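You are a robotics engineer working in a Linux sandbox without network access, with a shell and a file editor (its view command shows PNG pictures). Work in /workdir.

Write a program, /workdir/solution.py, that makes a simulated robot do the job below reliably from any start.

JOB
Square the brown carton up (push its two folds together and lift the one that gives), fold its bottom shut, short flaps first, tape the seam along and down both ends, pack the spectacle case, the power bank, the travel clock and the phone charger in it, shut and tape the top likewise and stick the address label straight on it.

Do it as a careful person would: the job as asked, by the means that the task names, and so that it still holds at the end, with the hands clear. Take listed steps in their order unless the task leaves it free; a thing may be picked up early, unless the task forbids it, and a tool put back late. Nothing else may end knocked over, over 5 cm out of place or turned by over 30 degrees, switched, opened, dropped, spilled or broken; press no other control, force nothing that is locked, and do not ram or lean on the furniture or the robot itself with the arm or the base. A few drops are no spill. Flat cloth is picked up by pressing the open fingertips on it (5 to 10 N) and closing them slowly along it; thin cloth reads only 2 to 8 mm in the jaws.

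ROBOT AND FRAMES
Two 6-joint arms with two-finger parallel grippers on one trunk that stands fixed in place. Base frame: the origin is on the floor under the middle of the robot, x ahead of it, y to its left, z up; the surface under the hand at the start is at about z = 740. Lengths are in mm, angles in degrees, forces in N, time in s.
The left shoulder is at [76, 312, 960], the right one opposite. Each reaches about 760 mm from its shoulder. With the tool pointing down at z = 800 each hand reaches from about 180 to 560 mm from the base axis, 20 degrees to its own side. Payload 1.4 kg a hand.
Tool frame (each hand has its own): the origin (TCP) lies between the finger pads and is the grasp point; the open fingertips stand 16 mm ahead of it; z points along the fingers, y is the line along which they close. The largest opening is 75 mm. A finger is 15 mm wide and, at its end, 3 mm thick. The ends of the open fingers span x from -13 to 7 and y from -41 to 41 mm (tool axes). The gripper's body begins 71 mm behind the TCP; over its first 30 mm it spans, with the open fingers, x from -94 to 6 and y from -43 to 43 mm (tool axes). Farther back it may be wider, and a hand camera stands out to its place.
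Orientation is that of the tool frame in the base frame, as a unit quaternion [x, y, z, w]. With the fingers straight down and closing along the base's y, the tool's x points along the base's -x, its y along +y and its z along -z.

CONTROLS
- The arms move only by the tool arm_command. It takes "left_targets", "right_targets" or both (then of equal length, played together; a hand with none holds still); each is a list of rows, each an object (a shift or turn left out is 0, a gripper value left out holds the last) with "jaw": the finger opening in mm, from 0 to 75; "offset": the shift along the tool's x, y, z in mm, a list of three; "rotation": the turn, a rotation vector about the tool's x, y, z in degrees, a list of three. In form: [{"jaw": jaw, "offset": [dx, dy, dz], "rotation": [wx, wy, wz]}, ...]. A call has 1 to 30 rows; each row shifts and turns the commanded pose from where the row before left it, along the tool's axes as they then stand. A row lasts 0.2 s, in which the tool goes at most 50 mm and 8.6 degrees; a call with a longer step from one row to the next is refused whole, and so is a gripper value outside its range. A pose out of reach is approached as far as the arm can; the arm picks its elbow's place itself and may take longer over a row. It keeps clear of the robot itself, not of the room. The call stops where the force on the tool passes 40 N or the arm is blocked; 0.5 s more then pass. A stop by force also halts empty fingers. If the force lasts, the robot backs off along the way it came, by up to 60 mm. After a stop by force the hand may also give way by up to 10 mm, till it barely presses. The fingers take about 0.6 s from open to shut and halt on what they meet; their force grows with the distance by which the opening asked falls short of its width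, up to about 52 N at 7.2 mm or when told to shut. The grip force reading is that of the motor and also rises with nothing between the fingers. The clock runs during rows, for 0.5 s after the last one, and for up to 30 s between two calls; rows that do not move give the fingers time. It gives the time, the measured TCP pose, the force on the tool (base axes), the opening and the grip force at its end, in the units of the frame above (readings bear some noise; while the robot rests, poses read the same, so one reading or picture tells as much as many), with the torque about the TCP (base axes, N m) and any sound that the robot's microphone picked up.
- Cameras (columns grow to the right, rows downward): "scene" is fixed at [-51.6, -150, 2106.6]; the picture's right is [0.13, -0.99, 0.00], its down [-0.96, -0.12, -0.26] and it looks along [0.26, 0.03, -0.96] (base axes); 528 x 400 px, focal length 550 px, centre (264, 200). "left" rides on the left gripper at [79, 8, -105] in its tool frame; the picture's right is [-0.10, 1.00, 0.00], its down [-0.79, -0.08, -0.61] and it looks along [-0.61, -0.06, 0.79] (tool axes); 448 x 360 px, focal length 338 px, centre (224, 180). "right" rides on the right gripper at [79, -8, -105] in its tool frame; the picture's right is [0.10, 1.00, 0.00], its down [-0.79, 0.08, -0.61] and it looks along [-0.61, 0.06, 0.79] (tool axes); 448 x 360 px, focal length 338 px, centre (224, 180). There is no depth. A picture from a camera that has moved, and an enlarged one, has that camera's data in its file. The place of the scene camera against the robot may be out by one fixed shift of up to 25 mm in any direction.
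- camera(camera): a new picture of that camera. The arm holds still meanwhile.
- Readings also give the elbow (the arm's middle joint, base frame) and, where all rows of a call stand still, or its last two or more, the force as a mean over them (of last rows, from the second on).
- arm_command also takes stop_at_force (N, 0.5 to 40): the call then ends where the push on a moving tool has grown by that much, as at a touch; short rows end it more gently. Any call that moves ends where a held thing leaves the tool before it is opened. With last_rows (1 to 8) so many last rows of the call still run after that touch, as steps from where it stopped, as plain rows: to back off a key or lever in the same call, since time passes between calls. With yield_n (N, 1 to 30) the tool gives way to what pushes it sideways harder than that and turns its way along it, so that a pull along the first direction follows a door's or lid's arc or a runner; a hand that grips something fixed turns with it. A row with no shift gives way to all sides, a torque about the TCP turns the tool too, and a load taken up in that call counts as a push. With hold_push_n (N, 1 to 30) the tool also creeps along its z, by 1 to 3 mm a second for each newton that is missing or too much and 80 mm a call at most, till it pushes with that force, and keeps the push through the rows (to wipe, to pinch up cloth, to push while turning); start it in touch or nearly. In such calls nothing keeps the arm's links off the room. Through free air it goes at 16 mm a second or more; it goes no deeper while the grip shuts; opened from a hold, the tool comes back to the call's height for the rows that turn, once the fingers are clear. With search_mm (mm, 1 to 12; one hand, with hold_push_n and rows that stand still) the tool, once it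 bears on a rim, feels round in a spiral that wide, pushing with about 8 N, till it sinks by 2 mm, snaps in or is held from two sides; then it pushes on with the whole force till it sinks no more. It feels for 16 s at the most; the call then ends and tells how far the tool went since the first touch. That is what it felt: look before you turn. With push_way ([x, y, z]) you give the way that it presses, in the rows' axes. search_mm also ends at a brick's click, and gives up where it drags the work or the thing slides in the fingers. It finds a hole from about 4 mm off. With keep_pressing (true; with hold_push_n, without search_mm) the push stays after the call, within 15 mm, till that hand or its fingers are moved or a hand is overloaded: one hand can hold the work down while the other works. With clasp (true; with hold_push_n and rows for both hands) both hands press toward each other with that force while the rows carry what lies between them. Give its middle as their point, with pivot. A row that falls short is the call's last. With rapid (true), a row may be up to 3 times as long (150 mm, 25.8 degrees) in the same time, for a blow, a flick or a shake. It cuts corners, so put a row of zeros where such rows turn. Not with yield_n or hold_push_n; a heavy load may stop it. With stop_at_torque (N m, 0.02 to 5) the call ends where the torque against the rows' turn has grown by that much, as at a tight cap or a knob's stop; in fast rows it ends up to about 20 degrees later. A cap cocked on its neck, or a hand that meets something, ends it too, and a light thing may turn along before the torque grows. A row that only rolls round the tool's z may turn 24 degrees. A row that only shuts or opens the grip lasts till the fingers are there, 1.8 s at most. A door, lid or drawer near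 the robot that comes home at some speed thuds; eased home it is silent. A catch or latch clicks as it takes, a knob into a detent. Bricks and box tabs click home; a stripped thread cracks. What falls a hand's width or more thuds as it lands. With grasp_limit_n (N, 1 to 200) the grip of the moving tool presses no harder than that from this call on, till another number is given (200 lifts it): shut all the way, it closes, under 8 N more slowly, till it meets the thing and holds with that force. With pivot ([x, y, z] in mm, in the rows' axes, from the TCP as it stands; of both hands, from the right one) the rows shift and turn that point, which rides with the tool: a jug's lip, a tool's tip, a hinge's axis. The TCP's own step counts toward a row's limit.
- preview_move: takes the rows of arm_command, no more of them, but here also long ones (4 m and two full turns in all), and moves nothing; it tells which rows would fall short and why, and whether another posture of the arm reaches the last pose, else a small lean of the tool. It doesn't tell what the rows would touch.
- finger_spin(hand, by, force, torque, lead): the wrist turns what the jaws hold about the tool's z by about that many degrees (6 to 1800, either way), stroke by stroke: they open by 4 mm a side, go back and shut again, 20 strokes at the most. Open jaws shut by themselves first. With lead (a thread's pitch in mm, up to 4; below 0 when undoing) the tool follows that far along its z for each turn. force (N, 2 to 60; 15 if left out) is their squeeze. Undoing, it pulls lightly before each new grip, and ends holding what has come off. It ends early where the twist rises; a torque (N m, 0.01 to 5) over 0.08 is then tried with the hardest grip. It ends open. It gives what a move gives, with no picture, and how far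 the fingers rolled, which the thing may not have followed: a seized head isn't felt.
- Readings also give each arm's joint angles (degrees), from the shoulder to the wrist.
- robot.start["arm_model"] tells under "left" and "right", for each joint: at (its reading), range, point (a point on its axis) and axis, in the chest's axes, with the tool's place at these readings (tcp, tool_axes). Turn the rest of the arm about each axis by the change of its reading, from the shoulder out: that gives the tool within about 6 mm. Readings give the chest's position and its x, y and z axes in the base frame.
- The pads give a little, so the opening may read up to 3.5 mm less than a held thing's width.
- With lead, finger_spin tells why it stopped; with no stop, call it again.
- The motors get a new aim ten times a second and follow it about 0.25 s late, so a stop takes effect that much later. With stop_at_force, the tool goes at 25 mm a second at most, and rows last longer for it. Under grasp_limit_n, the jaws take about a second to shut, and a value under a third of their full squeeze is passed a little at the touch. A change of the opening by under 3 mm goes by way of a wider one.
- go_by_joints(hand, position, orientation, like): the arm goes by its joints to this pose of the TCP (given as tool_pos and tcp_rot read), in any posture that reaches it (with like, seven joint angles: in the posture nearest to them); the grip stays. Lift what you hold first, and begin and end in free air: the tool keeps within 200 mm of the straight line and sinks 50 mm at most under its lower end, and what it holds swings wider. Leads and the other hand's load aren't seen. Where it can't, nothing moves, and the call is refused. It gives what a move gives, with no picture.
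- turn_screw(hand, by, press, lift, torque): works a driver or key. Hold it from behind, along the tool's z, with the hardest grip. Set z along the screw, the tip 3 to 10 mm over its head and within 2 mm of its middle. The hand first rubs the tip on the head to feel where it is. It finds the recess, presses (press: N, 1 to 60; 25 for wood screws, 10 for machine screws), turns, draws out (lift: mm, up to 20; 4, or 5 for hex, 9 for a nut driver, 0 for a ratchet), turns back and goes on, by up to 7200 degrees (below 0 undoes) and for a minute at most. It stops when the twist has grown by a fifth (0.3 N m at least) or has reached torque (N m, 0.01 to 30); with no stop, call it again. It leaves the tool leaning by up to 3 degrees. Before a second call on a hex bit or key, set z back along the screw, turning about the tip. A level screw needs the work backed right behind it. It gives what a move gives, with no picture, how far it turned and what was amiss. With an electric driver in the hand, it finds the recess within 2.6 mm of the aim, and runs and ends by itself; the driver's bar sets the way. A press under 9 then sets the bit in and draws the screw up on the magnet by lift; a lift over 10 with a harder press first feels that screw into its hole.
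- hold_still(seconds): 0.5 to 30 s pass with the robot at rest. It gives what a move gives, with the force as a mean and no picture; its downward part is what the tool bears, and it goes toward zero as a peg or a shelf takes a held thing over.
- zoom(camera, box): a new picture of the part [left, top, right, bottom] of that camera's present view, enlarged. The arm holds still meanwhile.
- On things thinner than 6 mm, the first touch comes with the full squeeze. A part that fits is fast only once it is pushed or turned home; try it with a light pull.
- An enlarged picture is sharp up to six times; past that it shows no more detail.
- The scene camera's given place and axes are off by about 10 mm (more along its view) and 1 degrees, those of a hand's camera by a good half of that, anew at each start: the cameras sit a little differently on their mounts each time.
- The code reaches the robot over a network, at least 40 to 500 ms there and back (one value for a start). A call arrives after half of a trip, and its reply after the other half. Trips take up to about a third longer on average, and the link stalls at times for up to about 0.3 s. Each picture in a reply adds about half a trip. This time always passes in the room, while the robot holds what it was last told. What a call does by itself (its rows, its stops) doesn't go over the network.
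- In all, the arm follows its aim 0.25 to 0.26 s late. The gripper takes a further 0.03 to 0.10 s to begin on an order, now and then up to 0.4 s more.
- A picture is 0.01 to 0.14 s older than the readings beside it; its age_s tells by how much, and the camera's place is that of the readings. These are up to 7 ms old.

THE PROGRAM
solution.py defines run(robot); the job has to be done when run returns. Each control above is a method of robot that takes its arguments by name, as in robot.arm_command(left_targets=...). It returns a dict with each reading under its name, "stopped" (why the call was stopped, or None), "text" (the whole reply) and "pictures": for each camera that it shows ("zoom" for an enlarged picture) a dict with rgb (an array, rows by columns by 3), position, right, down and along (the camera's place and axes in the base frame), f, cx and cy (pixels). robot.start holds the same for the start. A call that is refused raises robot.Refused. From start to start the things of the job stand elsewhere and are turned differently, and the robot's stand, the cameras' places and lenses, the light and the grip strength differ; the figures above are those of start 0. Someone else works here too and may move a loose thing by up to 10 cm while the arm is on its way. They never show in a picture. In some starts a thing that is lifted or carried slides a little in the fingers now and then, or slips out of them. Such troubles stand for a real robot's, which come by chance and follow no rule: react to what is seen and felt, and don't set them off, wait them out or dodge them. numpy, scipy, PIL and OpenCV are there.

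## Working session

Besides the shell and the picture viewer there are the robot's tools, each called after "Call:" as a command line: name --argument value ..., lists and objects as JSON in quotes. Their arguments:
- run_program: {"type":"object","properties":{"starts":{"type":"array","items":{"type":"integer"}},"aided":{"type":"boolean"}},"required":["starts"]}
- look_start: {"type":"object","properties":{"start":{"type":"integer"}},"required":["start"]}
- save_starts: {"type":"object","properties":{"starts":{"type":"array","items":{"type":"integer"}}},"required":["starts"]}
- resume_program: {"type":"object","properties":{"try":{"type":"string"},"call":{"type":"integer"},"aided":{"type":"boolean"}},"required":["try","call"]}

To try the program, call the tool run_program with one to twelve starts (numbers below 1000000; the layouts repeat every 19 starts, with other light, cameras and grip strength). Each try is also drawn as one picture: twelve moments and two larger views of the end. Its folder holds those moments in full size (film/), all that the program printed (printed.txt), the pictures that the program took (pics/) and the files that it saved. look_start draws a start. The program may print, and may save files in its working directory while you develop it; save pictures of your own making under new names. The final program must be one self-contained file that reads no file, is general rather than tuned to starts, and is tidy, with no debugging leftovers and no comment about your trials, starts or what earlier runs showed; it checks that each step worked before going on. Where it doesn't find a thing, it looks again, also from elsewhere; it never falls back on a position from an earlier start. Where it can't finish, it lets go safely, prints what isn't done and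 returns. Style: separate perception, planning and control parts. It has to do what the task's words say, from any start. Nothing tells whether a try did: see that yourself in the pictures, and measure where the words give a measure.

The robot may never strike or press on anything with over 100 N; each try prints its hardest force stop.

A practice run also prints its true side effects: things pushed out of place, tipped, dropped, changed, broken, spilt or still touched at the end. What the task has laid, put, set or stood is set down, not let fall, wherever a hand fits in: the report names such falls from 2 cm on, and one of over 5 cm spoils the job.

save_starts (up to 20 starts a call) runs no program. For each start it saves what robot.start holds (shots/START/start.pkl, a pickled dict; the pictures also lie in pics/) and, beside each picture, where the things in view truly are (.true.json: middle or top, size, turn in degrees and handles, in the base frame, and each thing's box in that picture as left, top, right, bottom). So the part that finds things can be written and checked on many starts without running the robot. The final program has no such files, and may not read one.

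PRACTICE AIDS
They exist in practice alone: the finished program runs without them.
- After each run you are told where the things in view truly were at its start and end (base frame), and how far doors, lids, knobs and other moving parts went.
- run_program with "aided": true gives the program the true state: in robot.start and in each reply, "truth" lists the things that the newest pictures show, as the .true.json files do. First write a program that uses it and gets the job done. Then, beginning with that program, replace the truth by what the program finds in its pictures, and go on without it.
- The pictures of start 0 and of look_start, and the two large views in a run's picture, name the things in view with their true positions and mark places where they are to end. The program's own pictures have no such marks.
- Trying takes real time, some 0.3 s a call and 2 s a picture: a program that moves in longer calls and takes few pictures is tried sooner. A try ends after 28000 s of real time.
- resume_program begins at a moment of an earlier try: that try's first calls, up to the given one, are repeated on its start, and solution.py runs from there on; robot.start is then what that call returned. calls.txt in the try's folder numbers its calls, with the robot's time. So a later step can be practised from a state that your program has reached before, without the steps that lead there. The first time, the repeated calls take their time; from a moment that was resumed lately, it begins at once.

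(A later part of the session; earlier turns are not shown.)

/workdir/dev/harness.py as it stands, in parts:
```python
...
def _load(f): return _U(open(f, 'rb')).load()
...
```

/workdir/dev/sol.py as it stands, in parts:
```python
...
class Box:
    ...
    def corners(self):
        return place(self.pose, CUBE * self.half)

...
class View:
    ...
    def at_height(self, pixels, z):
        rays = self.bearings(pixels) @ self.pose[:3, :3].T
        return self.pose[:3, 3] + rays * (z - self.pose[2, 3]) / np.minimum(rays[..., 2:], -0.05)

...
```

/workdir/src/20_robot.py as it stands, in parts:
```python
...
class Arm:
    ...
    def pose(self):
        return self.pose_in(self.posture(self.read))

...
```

View /workdir/v/a.png

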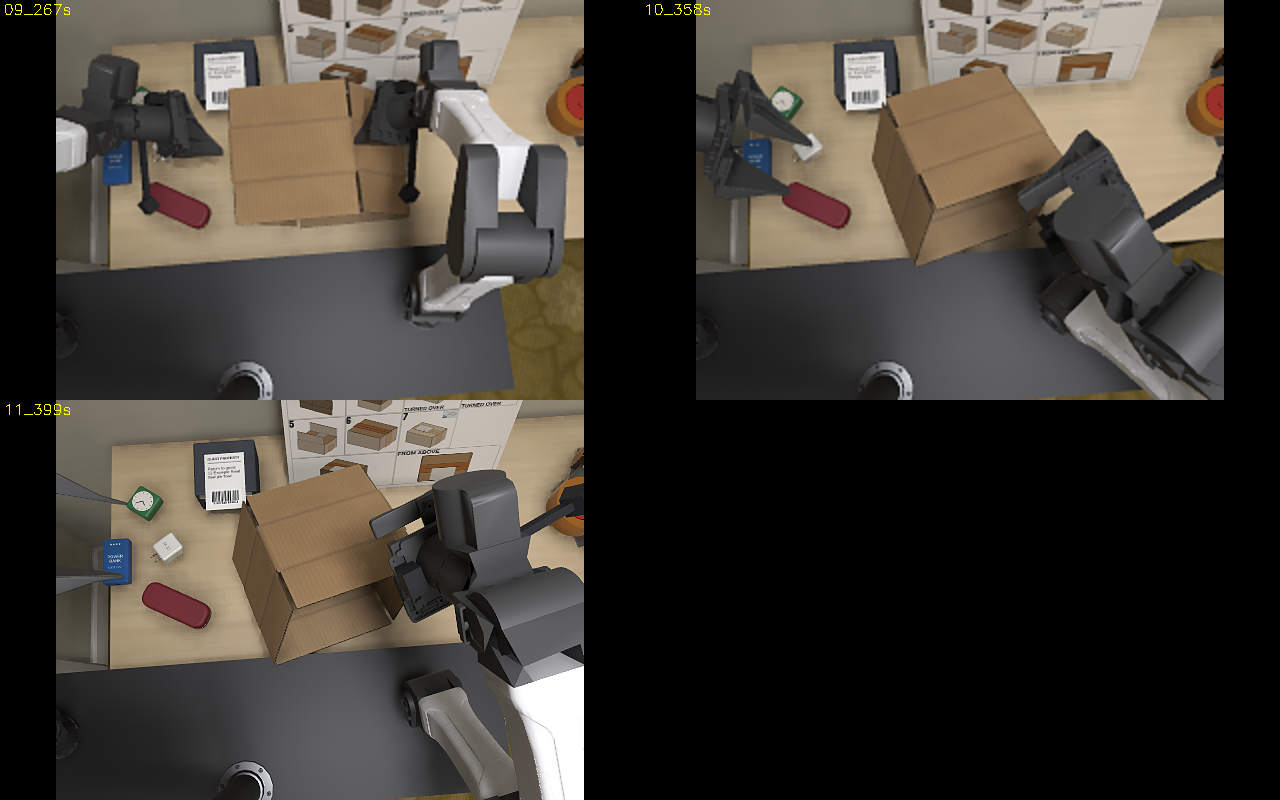

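```bash
cd /workdir && sed -n 95,112p src/20_robot.py; grep -n "def keep" -A8 dev/harness.py; dev/py <<'EOF'
d=sol._load('runs/105_start15/k_0072_survey.pkl')
views=d[0][0]
import cv2,numpy as np
R=[v.rgb for v in views if v.arm.side<0]
im=np.vstack([np.hstack(R[:3]),np.hstack(R[3:6])])
cv2.imwrite('v/a.png',im[...,::-1])
for v in views:
    if v.arm.side<0: print(v.pose[:3,3].round(), v.at_height(np.array([[224.,180]]),0).round())
EOF
```

```text
    body = [(x, y, -69, 17) for x in (-78, -44, -10) for y in (-27, 0, 27)]
    wrist = [(-44, 0, -100, 31), (-44, 0, -130, 31), (-44, 0, -166, 38)]
    camera = [(0, 0, -115, 15), (35, 0, -115, 15), (79, 8 * side, -112, 26)]
    return np.array(fingers + body + wrist + camera, float)


UPPER_ARM_SPHERES = np.array([(0, 0, z, 40) for z in np.linspace(UPPER_ARM, 0, 7)])
FOREARM_SPHERES = np.array([(x, -11, FOREARM_RISE + 9, radius) for x, radius
                            in zip(np.linspace(24, FOREARM, 7), (57, 48, 40, 35, 35, 40, 48))])
WRIST_SPHERES = np.array([(0, 5, 0, 41), (40, 0, 55, 33), (WRIST_LINK, 0, 62, 39)], float)


@dataclass
class Load:
    """What a hand carries, in the tool frame."""
    spheres: np.ndarray = field(default_factory=lambda: np.zeros((0, 4)))
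    weight: float = 0.0
    centre: tuple = (0, 0, 0)
29:def keep(name, data):
30-    _H.k += 1; _dump((data, _H.truth), f'k_{_H.n:04d}_{name}.pkl')
31-def _key(r): return hashlib.md5(repr([round(r['clock'], 0) * 0, r['left_joint angles'], r['right_joint angles']]).encode()).hexdigest()[:12]
32-def T(name): return _H.truth.get(name)
33-def tr(*names):
34-    o = []
35-    for k, t in _H.truth.items():
36-        if 'now' in t and abs(t['now']) > 2.5 and not names: o.append(''.join(w[0] for w in k.split()) + ':%.0f' % t['now'] + '?' * (t['n'] < _H.n))
37-        if k in names or (k == 'brown carton' and not names): o.append('%s %d,%d,%d y%d t%d' % (k[-6:], *t['centre'], t['yaw'], t['tilt']) + '?' * (t['n'] < _H.n))
[ 235. -199. 1143.] [[75. 49.  0.]]
[ 355. -162. 1141.] [[699. 233.   0.]]
[ 336. -323. 1155.] [[851. -30.   0.]]
[ 299. -471. 1150.] [[ 779. -385.    0.]]
[ 246. -476. 1133.] [[ 413. -365.    0.]]
[ 225. -370. 1135.] [[ 241. -188.    0.]]
```

View /workdir/v/a.png

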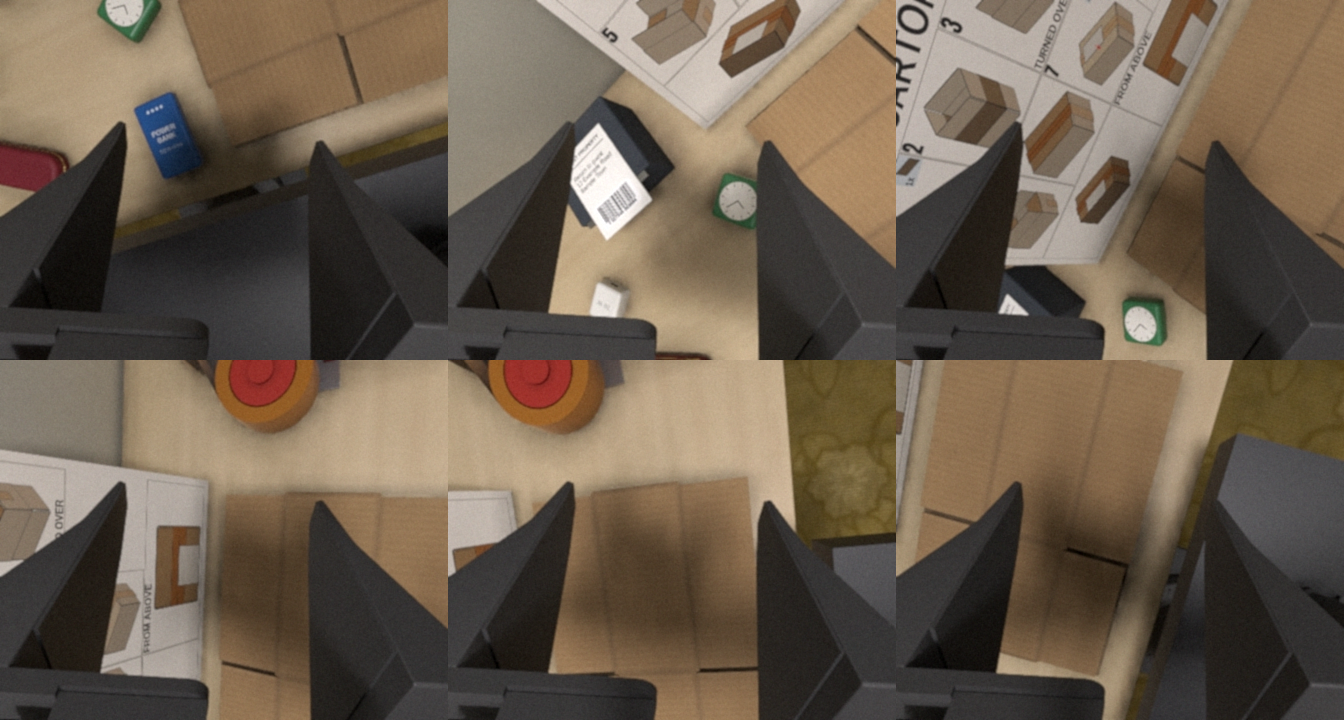

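```bash
cd /workdir && dev/g 105 17 '' 200 | sed -n '1,200p' | grep -v -E '^# [0-9]+ (\(|[0-9.]+ [0-9])' | sed -n '9,24p'; echo; dev/seg 105 17 113 123 230; echo; dev/seg 105 17 228 246 200
```

```text
# 74 spot address label 0.8 543,32/8 err -7.2,-0.7/-1.7
# 74 spot phone charger 0.9 598,-452/-92 err 143.2,-472.5/10.5
# 74 station (403, -134, 1.5) -152
# 76 shift plan power bank [1.2 1.2 0.2 0.2]
# 79 spot power bank 1.1 343,-14/71 err -6.3,2.5/-0.6
# 86 grasp [1.1 0.7 -0.9]
# 87 spot power bank 1.0 342,-15/72 err -6.5,2.1/-0.3
# 92 set down [-2.3 1.6 5.8] 51.5
# 96 gun shift {tilt=-0.8 roll=-0.1 last_roll=-1.8 x=-15.5 y=-59.3 turned=-8.8} 3.9 pen0.0
# 99 spot tape gun 1.0 474,-613/21 err -14.1,-1.4/-1.8
# 104 grasp [0.1 0.4 1.4]
# 105 spot tape gun 0.9 474,-613/21 err -14.2,-1.4/-1.6
# 111 set down [-3.4 1. 11.4] 22.7
116 arm l[305,190,836] w74 r[401,-725,822] w58 carton 438,-206,742 y-98 t0 !! stopped in row 2 (right hand): the force on the tool passed its limit at 40 N (the readings are from after the stop); the 
# 116 lead l 32/4 [4 3 -6 2 3 1] lead r 85/4 [3 -11 5 7 -1 0]
# 116 SETBACK stopped in row 2 (right hand): the force on the tool passed its limit at 40 N (the readings are from after the stop); the commanded pose is now the measured one | square_up:2126 see_cart

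113 arm r[394,-718,788] w56 bw:178 c438,-206,742 y-98 t0 
114 arm r[403,-728,846] w56 bw:178 c438,-206,742 y-98 t0 
115 hol  bw:178 c438,-206,742 y-98 t0 
# 115 DONE 3 clock 209.4 real 126.5 cpu 12.8
# 115 STEP 4 squaring the carton up
116 arm l[305,190,836] w74 r[401,-725,822] w58 bw:178 c438,-206,742 y-98 t0 !! stopped in row 2 (right hand): the force on the tool passed its limit at 40 N (the readings are from after the stop); the commanded pose is now the mea
# 116 lead l 32/4 [ 4  3 -6  2  3  1] lead r 85/4 [  3 -11   5   7  -1   0]
# 116 SETBACK stopped in row 2 (right hand): the force on the tool passed its limit at 40 N (the readings are from after the stop); the commanded pose is now the measured one | square_up:2126 see_carton:1840 look:1782 travel:1771
117 arm l[305,190,836] w74 r[391,-715,824] w58 bw:178 c438,-206,742 y-98 t0 
118 arm r[411,-739,880] w58 bw:178 c438,-206,742 y-98 t0 
119 go_ l[305,190,836] w74 bw:178 c438,-206,742 y-98 t0 !! stopped (right hand): the force on the tool passed its limit at 40 N (the readings are from after the stop); the commanded pose is now the measured one
120 go_ r[406,-734,874] w58 bw:178 c438,-206,742 y-98 t0 
121 arm l[308,186,838] w74 r[414,-731,854] w75 bw:178 c438,-206,742 y-98 t0 !! stopped in row 3 (right hand): the force on the tool passed its limit at 40 N (the readings are from after the stop); the commanded pose is now the mea
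# 121 lead l 47/14 [ 5 -3 -2 -3  3 -7] lead r 89/8 [ 3 -9  2 15 -1  0]
# 121 SETBACK stopped in row 3 (right hand): the force on the tool passed its limit at 40 N (the readings are from after the stop); the commanded pose is now the measured one | recover:1991 see_carton:1840 look:1782 travel:1771
122 arm l[308,186,838] w74 r[399,-716,849] w75 bw:178 c438,-206,742 y-98 t0 
123 go_ l[308,186,838] w74 bw:178 c438,-206,742 y-98 t0 

228 arm r[393,-716,782] w56 bbf:53 bw:88 c333,-136,866 y-93 t90 fbf:53 lbf:94 lw:92 rbf:95 rw:92? 
229 arm r[385,-715,774] w56 bbf:53 bw:88 c333,-136,866 y-93 t90 fbf:53 lbf:94 lw:92 rbf:95 rw:92? 
230 arm r[386,-719,774] w56 bbf:53 bw:88 c333,-136,866 y-93 t90 fbf:53 lbf:94 lw:92 rbf:95 rw:92? 
231 arm r[392,-720,786] w56 bbf:53 bw:88 c333,-136,866 y-93 t90 fbf:53 lbf:94 lw:92 rbf:95 rw:92? 
# 231 grasp [ 1.5 -2.5  5.9]
# 232 spot tape gun 0.9 449,-662/13 err -16.6,-1.9/-1.5
233 arm r[392,-720,787] w22 bbf:53 bw:88 c333,-136,866 y-93 t90 fbf:53 lbf:94 lw:92 rbf:95 rw:92? 
234 arm r[391,-716,859] w22 bbf:53 bw:88 c333,-136,866 y-93 t90 fbf:53 lbf:94 lw:92 rbf:95 rw:92? 
235 arm r[416,-713,857] w22 bbf:53 bw:88 c333,-136,866 y-93 t90 fbf:53 lbf:94 lw:92 rbf:95 rw:92? 
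236 arm r[405,-697,772] w22 bbf:53 bw:88 c333,-136,866 y-93 t90 fbf:53 lbf:94 lw:92 rbf:95 rw:92? 
237 arm r[414,-709,796] w22 bbf:53 bw:88 c333,-136,866 y-93 t90 fbf:53 lbf:94 lw:92 rbf:95 rw:92? 
238 arm r[419,-711,788] w22 bbf:53 bw:88 c333,-136,866 y-93 t90 fbf:53 lbf:94 lw:92 rbf:95 rw:92? 
# 238 set down [ 7.6 -1.5 11.5] 22.4
239 arm r[417,-710,789] w23 bbf:53 bw:88 c333,-136,866 y-93 t90 fbf:53 lbf:94 lw:92 rbf:95 rw:92? !! stopped in row 2 (right hand): the held thing left the tool; the commanded pose is now the measured
# 239 lead r 9/2 [ 0 -1  0 -1 -1  0]
# 239 SETBACK stopped in row 2 (right hand): the held thing left the tool; the commanded pose is now the measured one | <lambda>:2568 tape:2356 ready_gun:2277 shift_gun:2257
240 arm l[314,59,1143] w75 r[415,-710,787] w22 bbf:53 bw:88 c333,-136,866 y-93 t90 fbf:53 lbf:94 lw:92 rbf:95 rw:92? !! stopped in row 1 (right hand): the held thing left the tool; the commanded pose 
# 240 lead l 1/0 [0 0 0 0 0 0] lead r 2/1 [ 0 -1  1 -1  0  0]
# 240 SETBACK stopped in row 1 (right hand): the held thing left the tool; the commanded pose is now the measured one | recover:1985 withdraw:1973 move:1699 play:1685
241 arm l[314,59,1143] w75 r[416,-710,788] w22 bbf:53 bw:88 c333,-136,866 y-93 t90 fbf:53 lbf:94 lw:92 rbf:95 rw:92? 
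242 arm r[422,-716,865] w23 bbf:53 bw:88 c333,-136,866 y-93 t90 fbf:53 lbf:94 lw:92 rbf:95 rw:92? 
243 go_ l[314,59,1143] w75 bbf:53 bw:88 c333,-136,866 y-93 t90 fbf:53 lbf:94 lw:92 rbf:95 rw:92? 
244 go_ r[412,-707,846] w23 bbf:53 bw:88 c333,-136,866 y-93 t90 fbf:53 lbf:94 lw:92 rbf:95 rw:92? 
245 arm l[325,94,1132] w75 r[279,-305,1159] w75 bbf:53 bw:88 c333,-136,866 y-93 t90 fbf:53 lbf:94 lw:92 rbf:95 rw:92 
246 arm l[324,94,1131] w75 r[280,-305,1158] w75 bbf:53 bw:88 c333,-136,866 y-93 t90 fbf:53 lbf:94 lw:92 rbf:95 rw:92 
```

```bash
cd /workdir && dev/g 105 18 'taping|roll|SETBACK' 200; dev/seg 105 18 299 314 330 | sed 's/bbf.*!!/!!/; s/bbf.*//'
```

```text
# 119 gun shift {tilt=-0.5 roll=-0.6 last_roll=0.0 x=11.8 y=-59.4 turned=23.1} 2.0 pen0.0
# 237 gun shift {tilt=-2.8 roll=0.2 last_roll=0.4 x=11.3 y=20.8 turned=12.6} 0.3 pen0.0
# 273 taping {tilt=3.1 last_lean=83.8 drift=4.5 x=-56.0 y=7.2 yaw=-70.3 pitch=-29.3 roll=28.3} 0.2 
# 291 roll [-0.1 -124.4 -0.6] [-0.1 1. 1.4] rr bbf:91 carton 320,-121,866 y-89 t90 fbf:91 lw:90
# 292 roll [-4.1 -103.6 17.1] [-4.1 0.8 -0.9] bbf:91 carton 320,-121,866 y-89 t90 fbf:91 lw:90
# 295 roll [2.6 26.9 14.4] [2.6 1.9 2.4] rrr bbf:91 carton 320,-121,866 y-89 t90 fbf:91 lw:90
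# 298 roll [0.2 86.3 9.9] [-2.8 -5.1 -2.1] rrr bbf:91 carton 319,-121,866 y-89 t90 fbf:91 lw:90
# 299 roll [3.9 128. -12.8] [-2.4 1.6 3.2] bbf:91 carton 319,-125,866 y-89 t90 fbf:91 lw:90
# 302 roll [1.7 127.2 -33.8] [-2.9 1.8 4.2] r bbf:91 carton 319,-126,866 y-89 t90 fbf:91 lw:90
# 306 SETBACK an arm fell short of its way | <lambda>:2568 tape:2364 lay_strip:2395 stand_aside:1777
# 312 SETBACK an arm fell short of its way | recover:1985 withdraw:1976 move:1699 play:1685
# 314 SETBACK an arm fell short of its way | recover:1985 withdraw:1973 move:1699 play:1685
299 arm r[402,201,960] w22 
# 299 roll [  3.9 128.  -12.8] [-2.4  1.6  3.2]  
300 arm l[333,-113,974] w0 
301 arm l[331,-111,939] w0 
302 arm r[403,197,937] w22 !! heard: rip
# 302 roll [  1.7 127.2 -33.8] [-2.9  1.8  4.2] r 
303 arm r[402,197,919] w22 !! heard: rip
# 303 end [-3.5  1.4  2.3] ['rip']
304 arm r[414,199,918] w22 
305 arm l[334,-110,975] w0 
306 arm l[342,-102,974] w0 !! left hand out of reach, approached as far as the arm can: row 1 (row 1: the arm would meet the other arm; short by 36.0 mm and 2.0 degrees)
# 306 lead l 492/46 [-73 -46  38  22   3 -34]
# 306 SETBACK an arm fell short of its way | <lambda>:2568 tape:2364 lay_strip:2395 stand_aside:1777
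307 arm r[414,199,918] w22 
308 arm l[326,-124,963] w0 r[413,198,916] w22 
309 arm l[351,-151,1000] w0 
310 arm r[408,204,926] w22 !! right hand out of reach, approached as far as the arm can: row 4 (row 4: the arm would meet the other arm; short by 7.0 mm and 0.0 degrees) | the right forearm leant on something, up to 12 N
311 arm r[408,204,926] w22 !! right hand out of reach, approached as far as the arm can: row 1 (row 1: the arm would meet the other arm; short by 8.0 mm and 0.0 degrees) | the right forearm leant on something, up to 5 N
312 arm r[408,204,926] w22 !! right hand out of reach, approached as far as the arm can: row 1 (row 1: the arm would meet the other arm; short by 7.0 mm and 0.0 degrees) | the right forearm leant on something, up to 5 N
# 312 SETBACK an arm fell short of its way | recover:1985 withdraw:1976 move:1699 play:1685
313 arm r[408,204,927] w22 !! the right forearm leant on something, up to 5 N
314 arm l[349,-154,1005] w0 r[410,199,921] w22 !! left hand out of reach, approached as far as the arm can: row 1 (row 1: the arm would meet the other arm; short by 24.0 mm and 2.0 degrees) | the right forearm leant on something, up to 6 N
# 314 SETBACK an arm fell short of its way | recover:1985 withdraw:1973 move:1699 play:1685
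# 314 Traceback (most recent call last):
```

```bash
cd /workdir && dev/seg 105 17 106 113 200 | sed 's/bw:178.*!!/!!/; s/bw:178.*//'; dev/raw 105 17 116 116 | cut -c1-700; dev/py <<'EOF'
d=sol._load('runs/105_start17/k_0074_survey.pkl')
views=d[0][0]; print(d[0][1].pose[:3,3], d[0][1].half, d[0][1].corners().round())
import cv2,numpy as np
R=[v.rgb for v in views if v.arm.side<0]
import glob
for f in ('0099','0232'):
    R.append(sol._load(f'runs/105_start17/k_{f}_spot.pkl')[0][1][0].rgb)
R=R[2:]
im=np.vstack([np.hstack(R[:3]),np.hstack(R[3:6])])
cv2.imwrite('v/a.png',im[...,::-1])
EOF
ls runs/105_start17/film
```

```text
106 arm r[421,-677,780] w22 
107 arm r[418,-676,848] w22 
108 arm r[396,-724,829] w22 
109 arm r[393,-713,781] w22 
110 arm r[398,-719,792] w23 
111 arm r[398,-719,788] w23 
# 111 set down [-3.4  1.  11.4] 22.7
112 arm r[394,-718,788] w22 
113 arm r[394,-718,788] w56 
116 arm l[305,190,836] w74 r[401,-725,822] w58 !! stopped in row 2 (right hand): the force on the tool passed its limit at 40 N (the readings are from
[ 635.4 -218.8  877.8] [163.1 203.4   2. ] [[ 577. -422.  725.]
 [ 573. -422.  727.]
 [ 579.  -15.  725.]
 [ 575.  -15.  727.]
 [ 696. -423. 1029.]
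 [ 692. -423. 1030.]
 [ 698.  -16. 1029.]
 [ 694.  -16. 1030.]]
00_0s.png
01_26s.png
02_54s.png
03_88s.png
04_116s.png
05_150s.png
06_190s.png
07_242s.png
08_321s.png
09_404s.png
10_530s.png
11_652s.png
```

View /workdir/runs/105_start17/film.png

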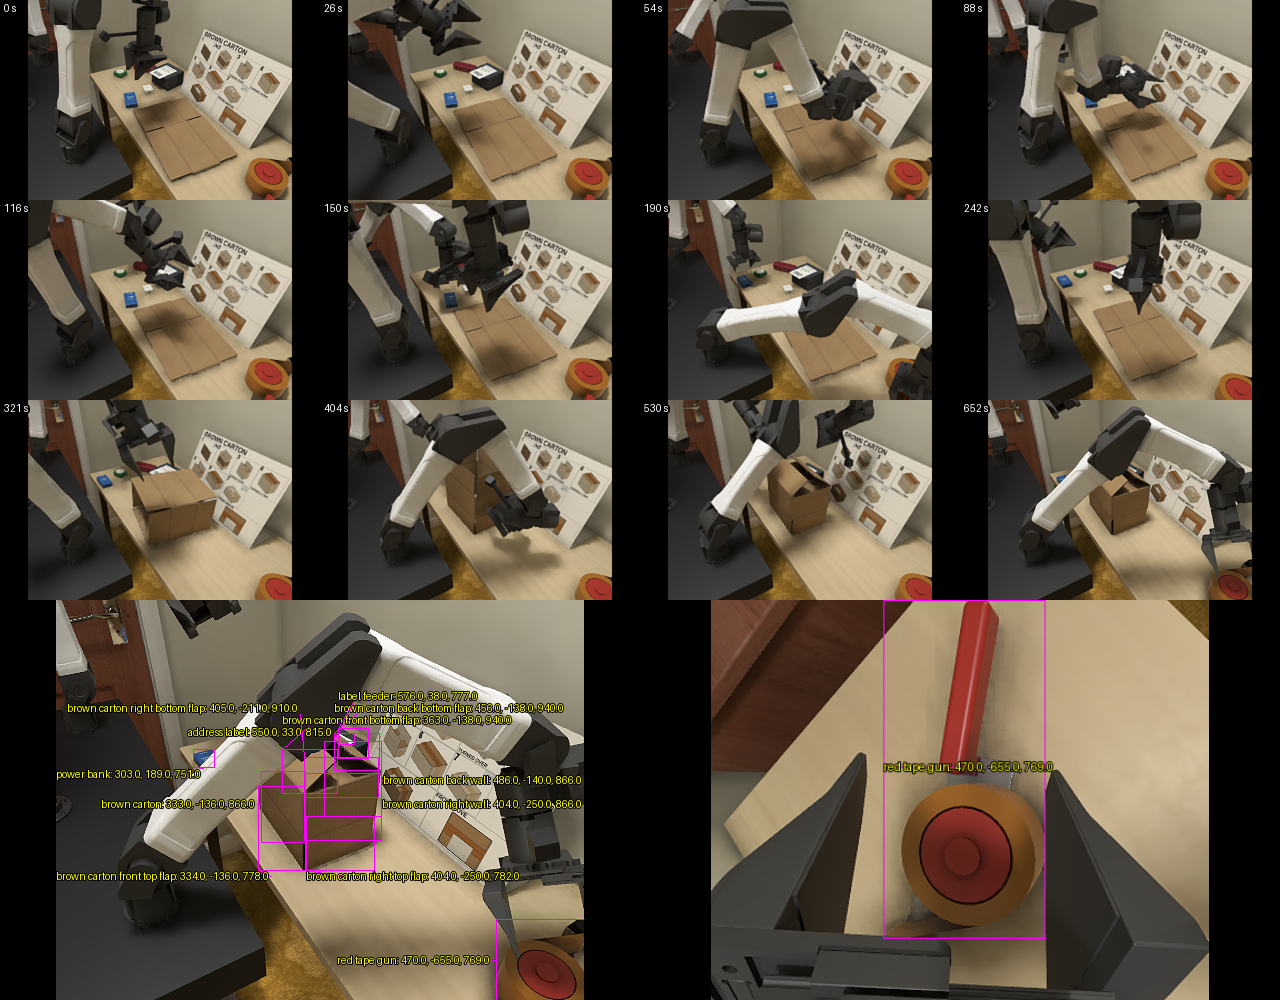

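View /workdir/v/a.png

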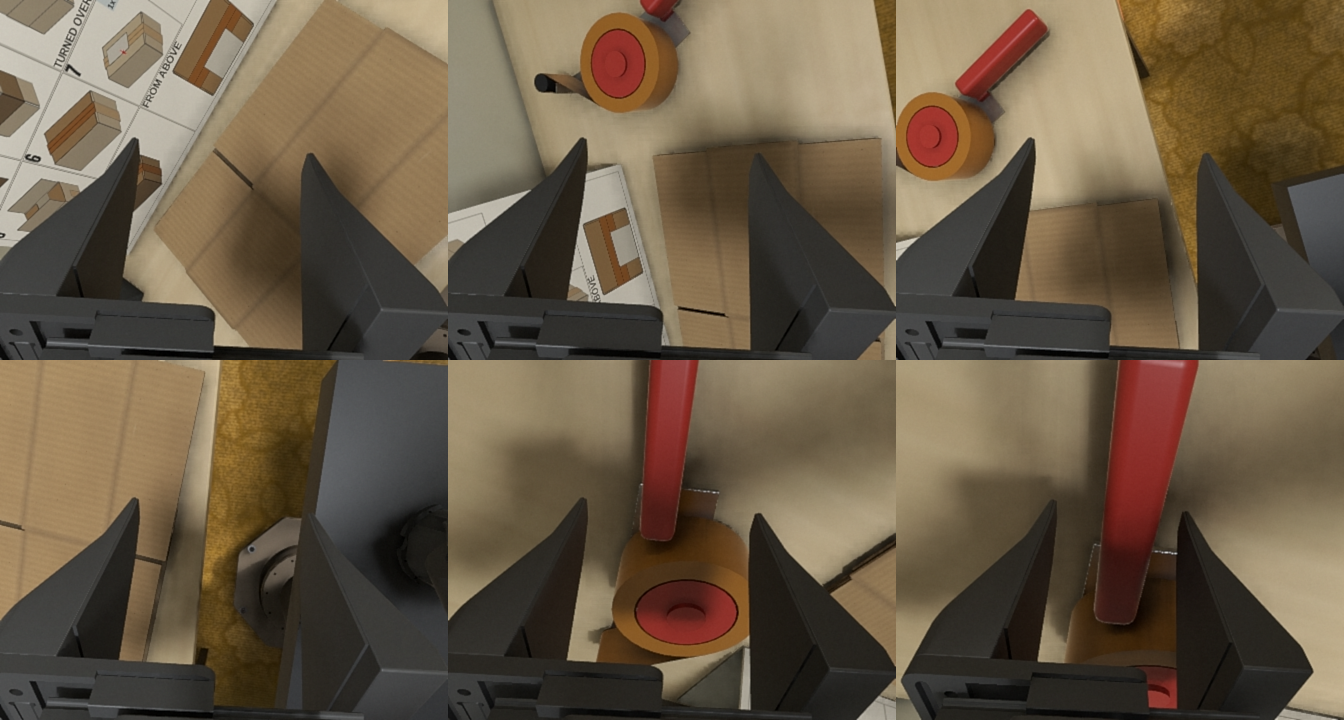

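```bash
cd /workdir && dev/g 105 17 'table|gun' 200; for r in runs/10[015]_start*; do echo $r $(grep -h -E '^# [0-9]+ (table|gun shift)' $r/log.txt | sed 's/tilt.*last_roll=[^ }]*//; s/^# [0-9]* //' | cut -c1-70 | tr '\n' ' '); done | cut -c1-260
```

```text
# 74 table [[260. -780.]] [[650. 440.]]
# 74 spot tape gun 0.9 478,-607/21 err -10.2,5.2/-1.6
# 96 gun shift {tilt=-0.8 roll=-0.1 last_roll=-1.8 x=-15.5 y=-59.3 turned=-8.8} 3.9 pen0.0
# 99 spot tape gun 1.0 474,-613/21 err -14.1,-1.4/-1.8
# 105 spot tape gun 0.9 474,-613/21 err -14.2,-1.4/-1.6
# 220 gun shift {tilt=-4.7 roll=-0.0 last_roll=-0.3 x=0.4 y=18.5 turned=7.7} 0.4 pen0.0
# 223 spot tape gun 1.0 449,-661/13 err -16.7,-1.2/-1.4
# 232 spot tape gun 0.9 449,-662/13 err -16.6,-1.9/-1.5
# 239 SETBACK stopped in row 2 (right hand): the held thing left the tool; the commanded pose is now the measured one | <lambda>:2568 tape:2356 ready_gun:2277 shift_gun:2257
# 248 gun shift {tilt=-0.2 roll=-0.4 last_roll=-0.0 x=1.1 y=18.5 turned=8.0} 0.3 pen0.0
# 251 spot tape gun 0.9 453,-652/6 err -15.0,-3.3/-2.0
# 254 spot tape gun 0.9 458,-646/10 err -10.2,2.5/2.0
# 254 gun shift {tilt=2.8 roll=-0.2 last_roll=-1.5 x=-5.5 y=27.3 turned=21.7} 0.4 pen0.0
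# 257 spot tape gun 0.7 439,-645/6 err -28.5,4.1/-1.8
# 260 spot tape gun 0.9 459,-646/7 err -9.2,3.0/-1.4
# 260 gun shift {tilt=2.8 roll=-1.3 last_roll=-0.9 x=-14.9 y=10.6 turned=16.0} 0.3 pen0.0
# 272 spot tape gun 0.9 466,-655/15 err -9.1,3.4/-1.8
# 272 gun shift {tilt=-4.2 roll=-2.4 last_roll=0.3 x=-5.2 y=19.8 turned=10.3} 0.4 pen0.0
# 275 spot tape gun 1.0 457,-659/17 err -18.0,-0.8/-0.5
# 286 spot tape gun 0.8 461,-653/38 err -9.0,1.8/-1.8
# 286 SETBACK the tape gun could not be gripped | <lambda>:2568 tape:2356 ready_gun:2277 shift_gun:2256
<run_path>.Setback: the tape gun could not be gripped
runs/100_start2 table [[ 160. -780.]] [[560. 370.]] gun shift { x=-0.3 y=-43.0 turned=19.8} 0.8 pen0.0
runs/100_start3 table [[ 320. -830.]] [[700. 370.]] gun shift { x=-73.0 y=-76.5 turned=-14.0} 16.1 pen0.1
runs/100_start4 table [[ 220. -760.]] [[590. 320.]] gun shift { x=11.3 y=-22.3 turned=31.8} 0.5 pen0.0 gun shift {} 0.4 pen0.0
runs/100_start5 table [[ 260. -810.]] [[650. 320.]] gun shift { x=-29.5 y=11.8 turned=27.6} 1.3 pen0.0 gun shift {} 0.5 pen0.0
runs/100_start6 table [[ 270. -790.]] [[660. 360.]] gun shift { x=-10.0 y=-45.2 turned=19.3} 1.0 pen0.0 gun shift {} 0.1 pen0.0
runs/100_start7 table [[ 160. -830.]] [[560. 340.]] gun shift { x=-0.5 y=-45.4 turned=19.5} 0.9 pen0.0 gun shift {} 0.0 pen0.0
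runs/101_start10 table [[ 160. -690.]] [[550. 310.]] gun shift { x=32.3 y=100.5 turned=37.8} 34.6 r4J6=110 r0s12: things=-2
runs/101_start11 table [[ 170. -640.]] [[550. 370.]] gun shift { x=18.1 y=78.9 turned=31.2} 8.0 r4J6=115 pen0.0 gun shift {} 105.7 pen101.7
runs/101_start13 table [[ 260. -770.]] [[670. 350.]] gun shift { x=-108.5 y=-79.5 turned=8.1} 33.4 r4J6=112 r4s31: things=6 gun shift {} 1.6 pen0.0
runs/101_start14 table [[ 170. -670.]] [[550. 410.]] gun shift { x=9.3 y=-40.1 turned=22.6} 0.7 pen0.0 gun shift {} 13.2 pen13.2
runs/101_start15 table [[ 160. -810.]] [[560. 310.]] gun shift { x=8.0 y=-43.8 turned=6.4} 1.1 pen0.0
runs/101_start3 table [[ 320. -830.]] [[700. 370.]] gun shift { x=-69.1 y=-77.2 turned=-14.2} 17.1 pen0.3
runs/101_start8 table [[ 150. -780.]] [[560. 380.]] gun shift { x=11.8 y=-40.8 turned=23.3} 0.8 pen0.0
runs/101_start9 table [[ 170. -790.]] [[560. 370.]] gun shift { x=-0.3 y=-42.9 turned=19.8} 0.8 pen0.0 gun shift {} 0.0 pen0.0
runs/105_start10 table [[ 160. -850.]] [[560. 310.]] gun shift { x=-21.5 y=13.8 turned=25.5} 0.2 pen0.0 gun shift {} 0.0 pen0.0
runs/105_start15 table [[ 150. -680.]] [[560. 300.]] gun shift { x=116.5 y=68.1 turned=14.0} 84.6 r4J6=119 r4s31: things=-9 gun shift { x=122.7 y=82.6 turned=20.5} 78.3 r4s31: things=-8 pen12.3 gun shift { x=118.0 y=87.0 turned=22.9} 90.5 r0s8: things=-9 pen14
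runs/105_start16 table [[ 150. -810.]] [[560. 340.]]
runs/105_start17 table [[ 260. -780.]] [[650. 440.]] gun shift { x=-15.5 y=-59.3 turned=-8.8} 3.9 pen0.0 gun shift { x=0.4 y=18.5 turned=7.7} 0.4 pen0.0 gun shift { x=1.1 y=18.5 turned=8.0} 0.3 pen0.0 gun shift { x=-5.5 y=27.3 turned=21.7} 0.4 pen0.0 gun shift
runs/105_start18 table [[ 150. -730.]] [[550. 410.]] gun shift { x=11.8 y=-59.4 turned=23.1} 2.0 pen0.0 gun shift { x=11.3 y=20.8 turned=12.6} 0.3 pen0.0
runs/105_start2 table [[ 160. -790.]] [[560. 370.]] gun shift { x=-0.1 y=-47.3 turned=19.7} 1.0 pen0.0 gun shift {} 0.0 pen0.0
runs/105_start3 table [[ 310. -830.]] [[700. 360.]] gun shift { x=-73.0 y=-72.7 turned=-13.8} 15.8 pen0.3 gun shift { x=-15.5 y=43.0 turned=8.0} 2.5 pen0.0 gun shift {} 9.9 pen0.0
runs/105_start8 table [[ 150. -780.]] [[560. 380.]] gun shift { x=-1.4 y=-43.5 turned=19.8} 0.8 pen0.0 gun shift {} 0.0 pen0.0
```

```bash
cd /workdir && sed -n 1,75p src/40_views.py; sed -n '/^def find_leaflet/,/^class /p' src/45_finding.py;  sed -n '/^def find_thing/,/^def find_carton/p' src/45_finding.py
```

```text
# ======================================================================================================
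# PERCEPTION
# ======================================================================================================

FINGER_OUTLINE = ((7, 16), (-3, 16), (-15, 0), (-45, -30), (-94, -45), (-94, -60), (7, -60))


def grown(mask, pixels):
    disc = cv2.getStructuringElement(cv2.MORPH_ELLIPSE, (2 * pixels + 1,) * 2)
    return cv2.dilate(mask.astype(np.uint8), disc) > 0


class View:
    """A hand camera's picture with the camera's true pose and the part of it that the robot hides."""

    def __init__(self, picture, arm, other):
        self.rgb = np.array(picture['rgb'], np.uint8)
        self.focal, self.centre = picture['f'], vec(picture['cx'], picture['cy']) - 0.5
        self.arm, self.mount = arm, arm.mount_in(picture)
        self.posture = arm.posture(arm.read)
        self.pose = self._kinds = None
        self.locate()
        self.hidden = self._robot_mask(arm, other)

    def locate(self):
        """Works out the camera's pose by the arm's present calibration."""
        self.pose = self.arm.pose_in(self.posture) @ self.mount @ self.arm.mount_error

    def local(self, points):
        return (points - self.pose[:3, 3]) @ self.pose[:3, :3]

    def pixels(self, points):
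        local = self.local(points)
        return self.centre + self.focal * local[..., :2] / np.maximum(local[..., 2:], 15)

    def bearings(self, pixels):
        flat = (np.asarray(pixels, float) - self.centre) / self.focal
        return unit(np.concatenate([flat, np.ones_like(flat[..., :1])], axis=-1))

    def at_height(self, pixels, z):
        rays = self.bearings(pixels) @ self.pose[:3, :3].T
        return self.pose[:3, 3] + rays * (z - self.pose[2, 3]) / np.minimum(rays[..., 2:], -0.05)

    def shows(self, points):
        """Which points lie in the part of the picture that the robot leaves free."""
        free = sampled((~self.hidden).astype(np.uint8), self.pixels(points).reshape(1, -1, 2))
        return (free.reshape(points.shape[:-1]) > 0) & (self.local(points)[..., 2] > 50)

    def coloured(self, colours):
        """The mask of the pixels that have one of the named colours."""
        if self._kinds is None:
            tint = tints(cv2.GaussianBlur(self.rgb.astype(np.float32), (0, 0), 0.9)) - self.arm.table_tint
            nearest = np.argmin([(tint[..., 0] - a) ** 2 + (tint[..., 1] - b) ** 2 for a, b in COLOURS.values()], axis=0)
            warmer_than_table = tint[..., 0] - tint[..., 1] > 0.08 - 0.12 * np.minimum(tint[..., 2], 0)
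            nearest = np.where(nearest < 2, warmer_than_table, nearest)     # shadows warm the table's colour too
            neutral = np.abs(tint[..., :2] - COLOURS['white']).max(axis=-1) < 0.17
            self._kinds = np.where(neutral & (tint[..., 2] < -0.62), len(COLOURS), nearest).astype(np.uint8)
        return np.isin([*COLOURS, 'black'], colours)[self._kinds]

    def covered(self, solids):
        """The mask of the pixels on which convex solids, each given by its corners, are seen."""
        mask = np.zeros(self.rgb.shape[:2], np.uint8)
        for corners in solids:
            if self.local(corners)[:, 2].max() > 15:
                cv2.fillConvexPoly(mask, cv2.convexHull(np.round(self.pixels(corners)).astype(np.int32)), 1)
        return mask > 0

    def _robot_mask(self, arm, other):
        solids = [place(arm.pose, [(x, sign * (arm.width / 2 + out * (8 - 0.3 * z)), z)
                                   for x, z in FINGER_OUTLINE for out in (0, 1)]) for sign in (-1, 1)]
        solids.append(Box(arm.pose @ shift(-44, 0, -69), vec(50, 48, 11)).corners())
        ball = unit(np.vstack([CUBE, np.eye(3), -np.eye(3)]))
        solids += [centre + 1.25 * radius * ball for centre, radius in zip(*other.spheres(other.joints))]
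        pixels = np.indices(self.rgb.shape[1::-1]).T[2::4, 2::4]
        on_deck = DECK.distance(self.at_height(pixels, DECK.pose[2, 3] + DECK.half[2])) < 1
def find_thing(thing, views, behind=(), where=None, doubt=30):
    """The pose of a thing and how well it matches. `where` tells the places at which it may be, and `doubt` how
    far its pose as known so far may be out if it has not been moved."""
    silhouettes = [Silhouette(view, thing.colours, behind) for view in views]
    main = thing.parts[0]
    spots = np.vstack([silhouette.blobs(TABLE + main[:, 2].mean(), np.ptp(main, axis=0)[:2].prod())
                       for silhouette in silhouettes])
    spots = [spot for number, spot in enumerate(spots)
             if (where is None or where(spot)) and not (norm(spots[:number] - spot, axis=1) < 8).any()]

    def pose_for(values):
        return on_table(*values) @ shift(*-main.mean(axis=0)[:2])

    def solids_for(values):
        return thing.solids(pose_for(values))

    def seeing(values):
        return [one for one in silhouettes if max(one.view.shows(part).mean() for part in solids_for(values)) > 0.25]

    def fitted(start, spread):
        values = fit_outline(seeing(start), solids_for, start, (spread,) * 3)
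        quality = match_quality(seeing(start), solids_for(values))
        return values, quality * (setting_quality(seeing(start), solids_for(values), thing.SET_IN) if thing.SET_IN else 1)

    matches = [(None, 0.0)]
    known = None if thing.pose is None else vec(*thing.solids()[0].mean(axis=0)[:2], heading(thing.pose))
    if known is not None and seeing(known):
        values, quality = fitted(known, doubt)
        matches.append((pose_for(values), quality * (1.2 if abs(values[2] - known[2]) < 15 else 1)))
    nearly_square = thing.size[0] < 1.3 * thing.size[1] and thing.symmetry > 90
    for spot in spots:
        witnesses = seeing((*spot, 0))
        start = max((vec(*spot, yaw) for yaw in range(-thing.symmetry // 2, thing.symmetry // 2, 10)),
                    key=lambda values: sum(one.overlap(solids_for(values)) for one in witnesses))
        for turned in filter(seeing, [start, start + (0, 0, 90)][:1 + nearly_square]):
            values, quality = fitted(turned, 30)
            if all(any((view.covered([part]) & ~view.hidden).sum() > 300 for view in views) for part in solids_for(values)):
                matches.append((pose_for(values), quality))
    return max(matches, key=lambda match: match[1])


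def find_carton(expected, views, loose=(), roam=60):
```

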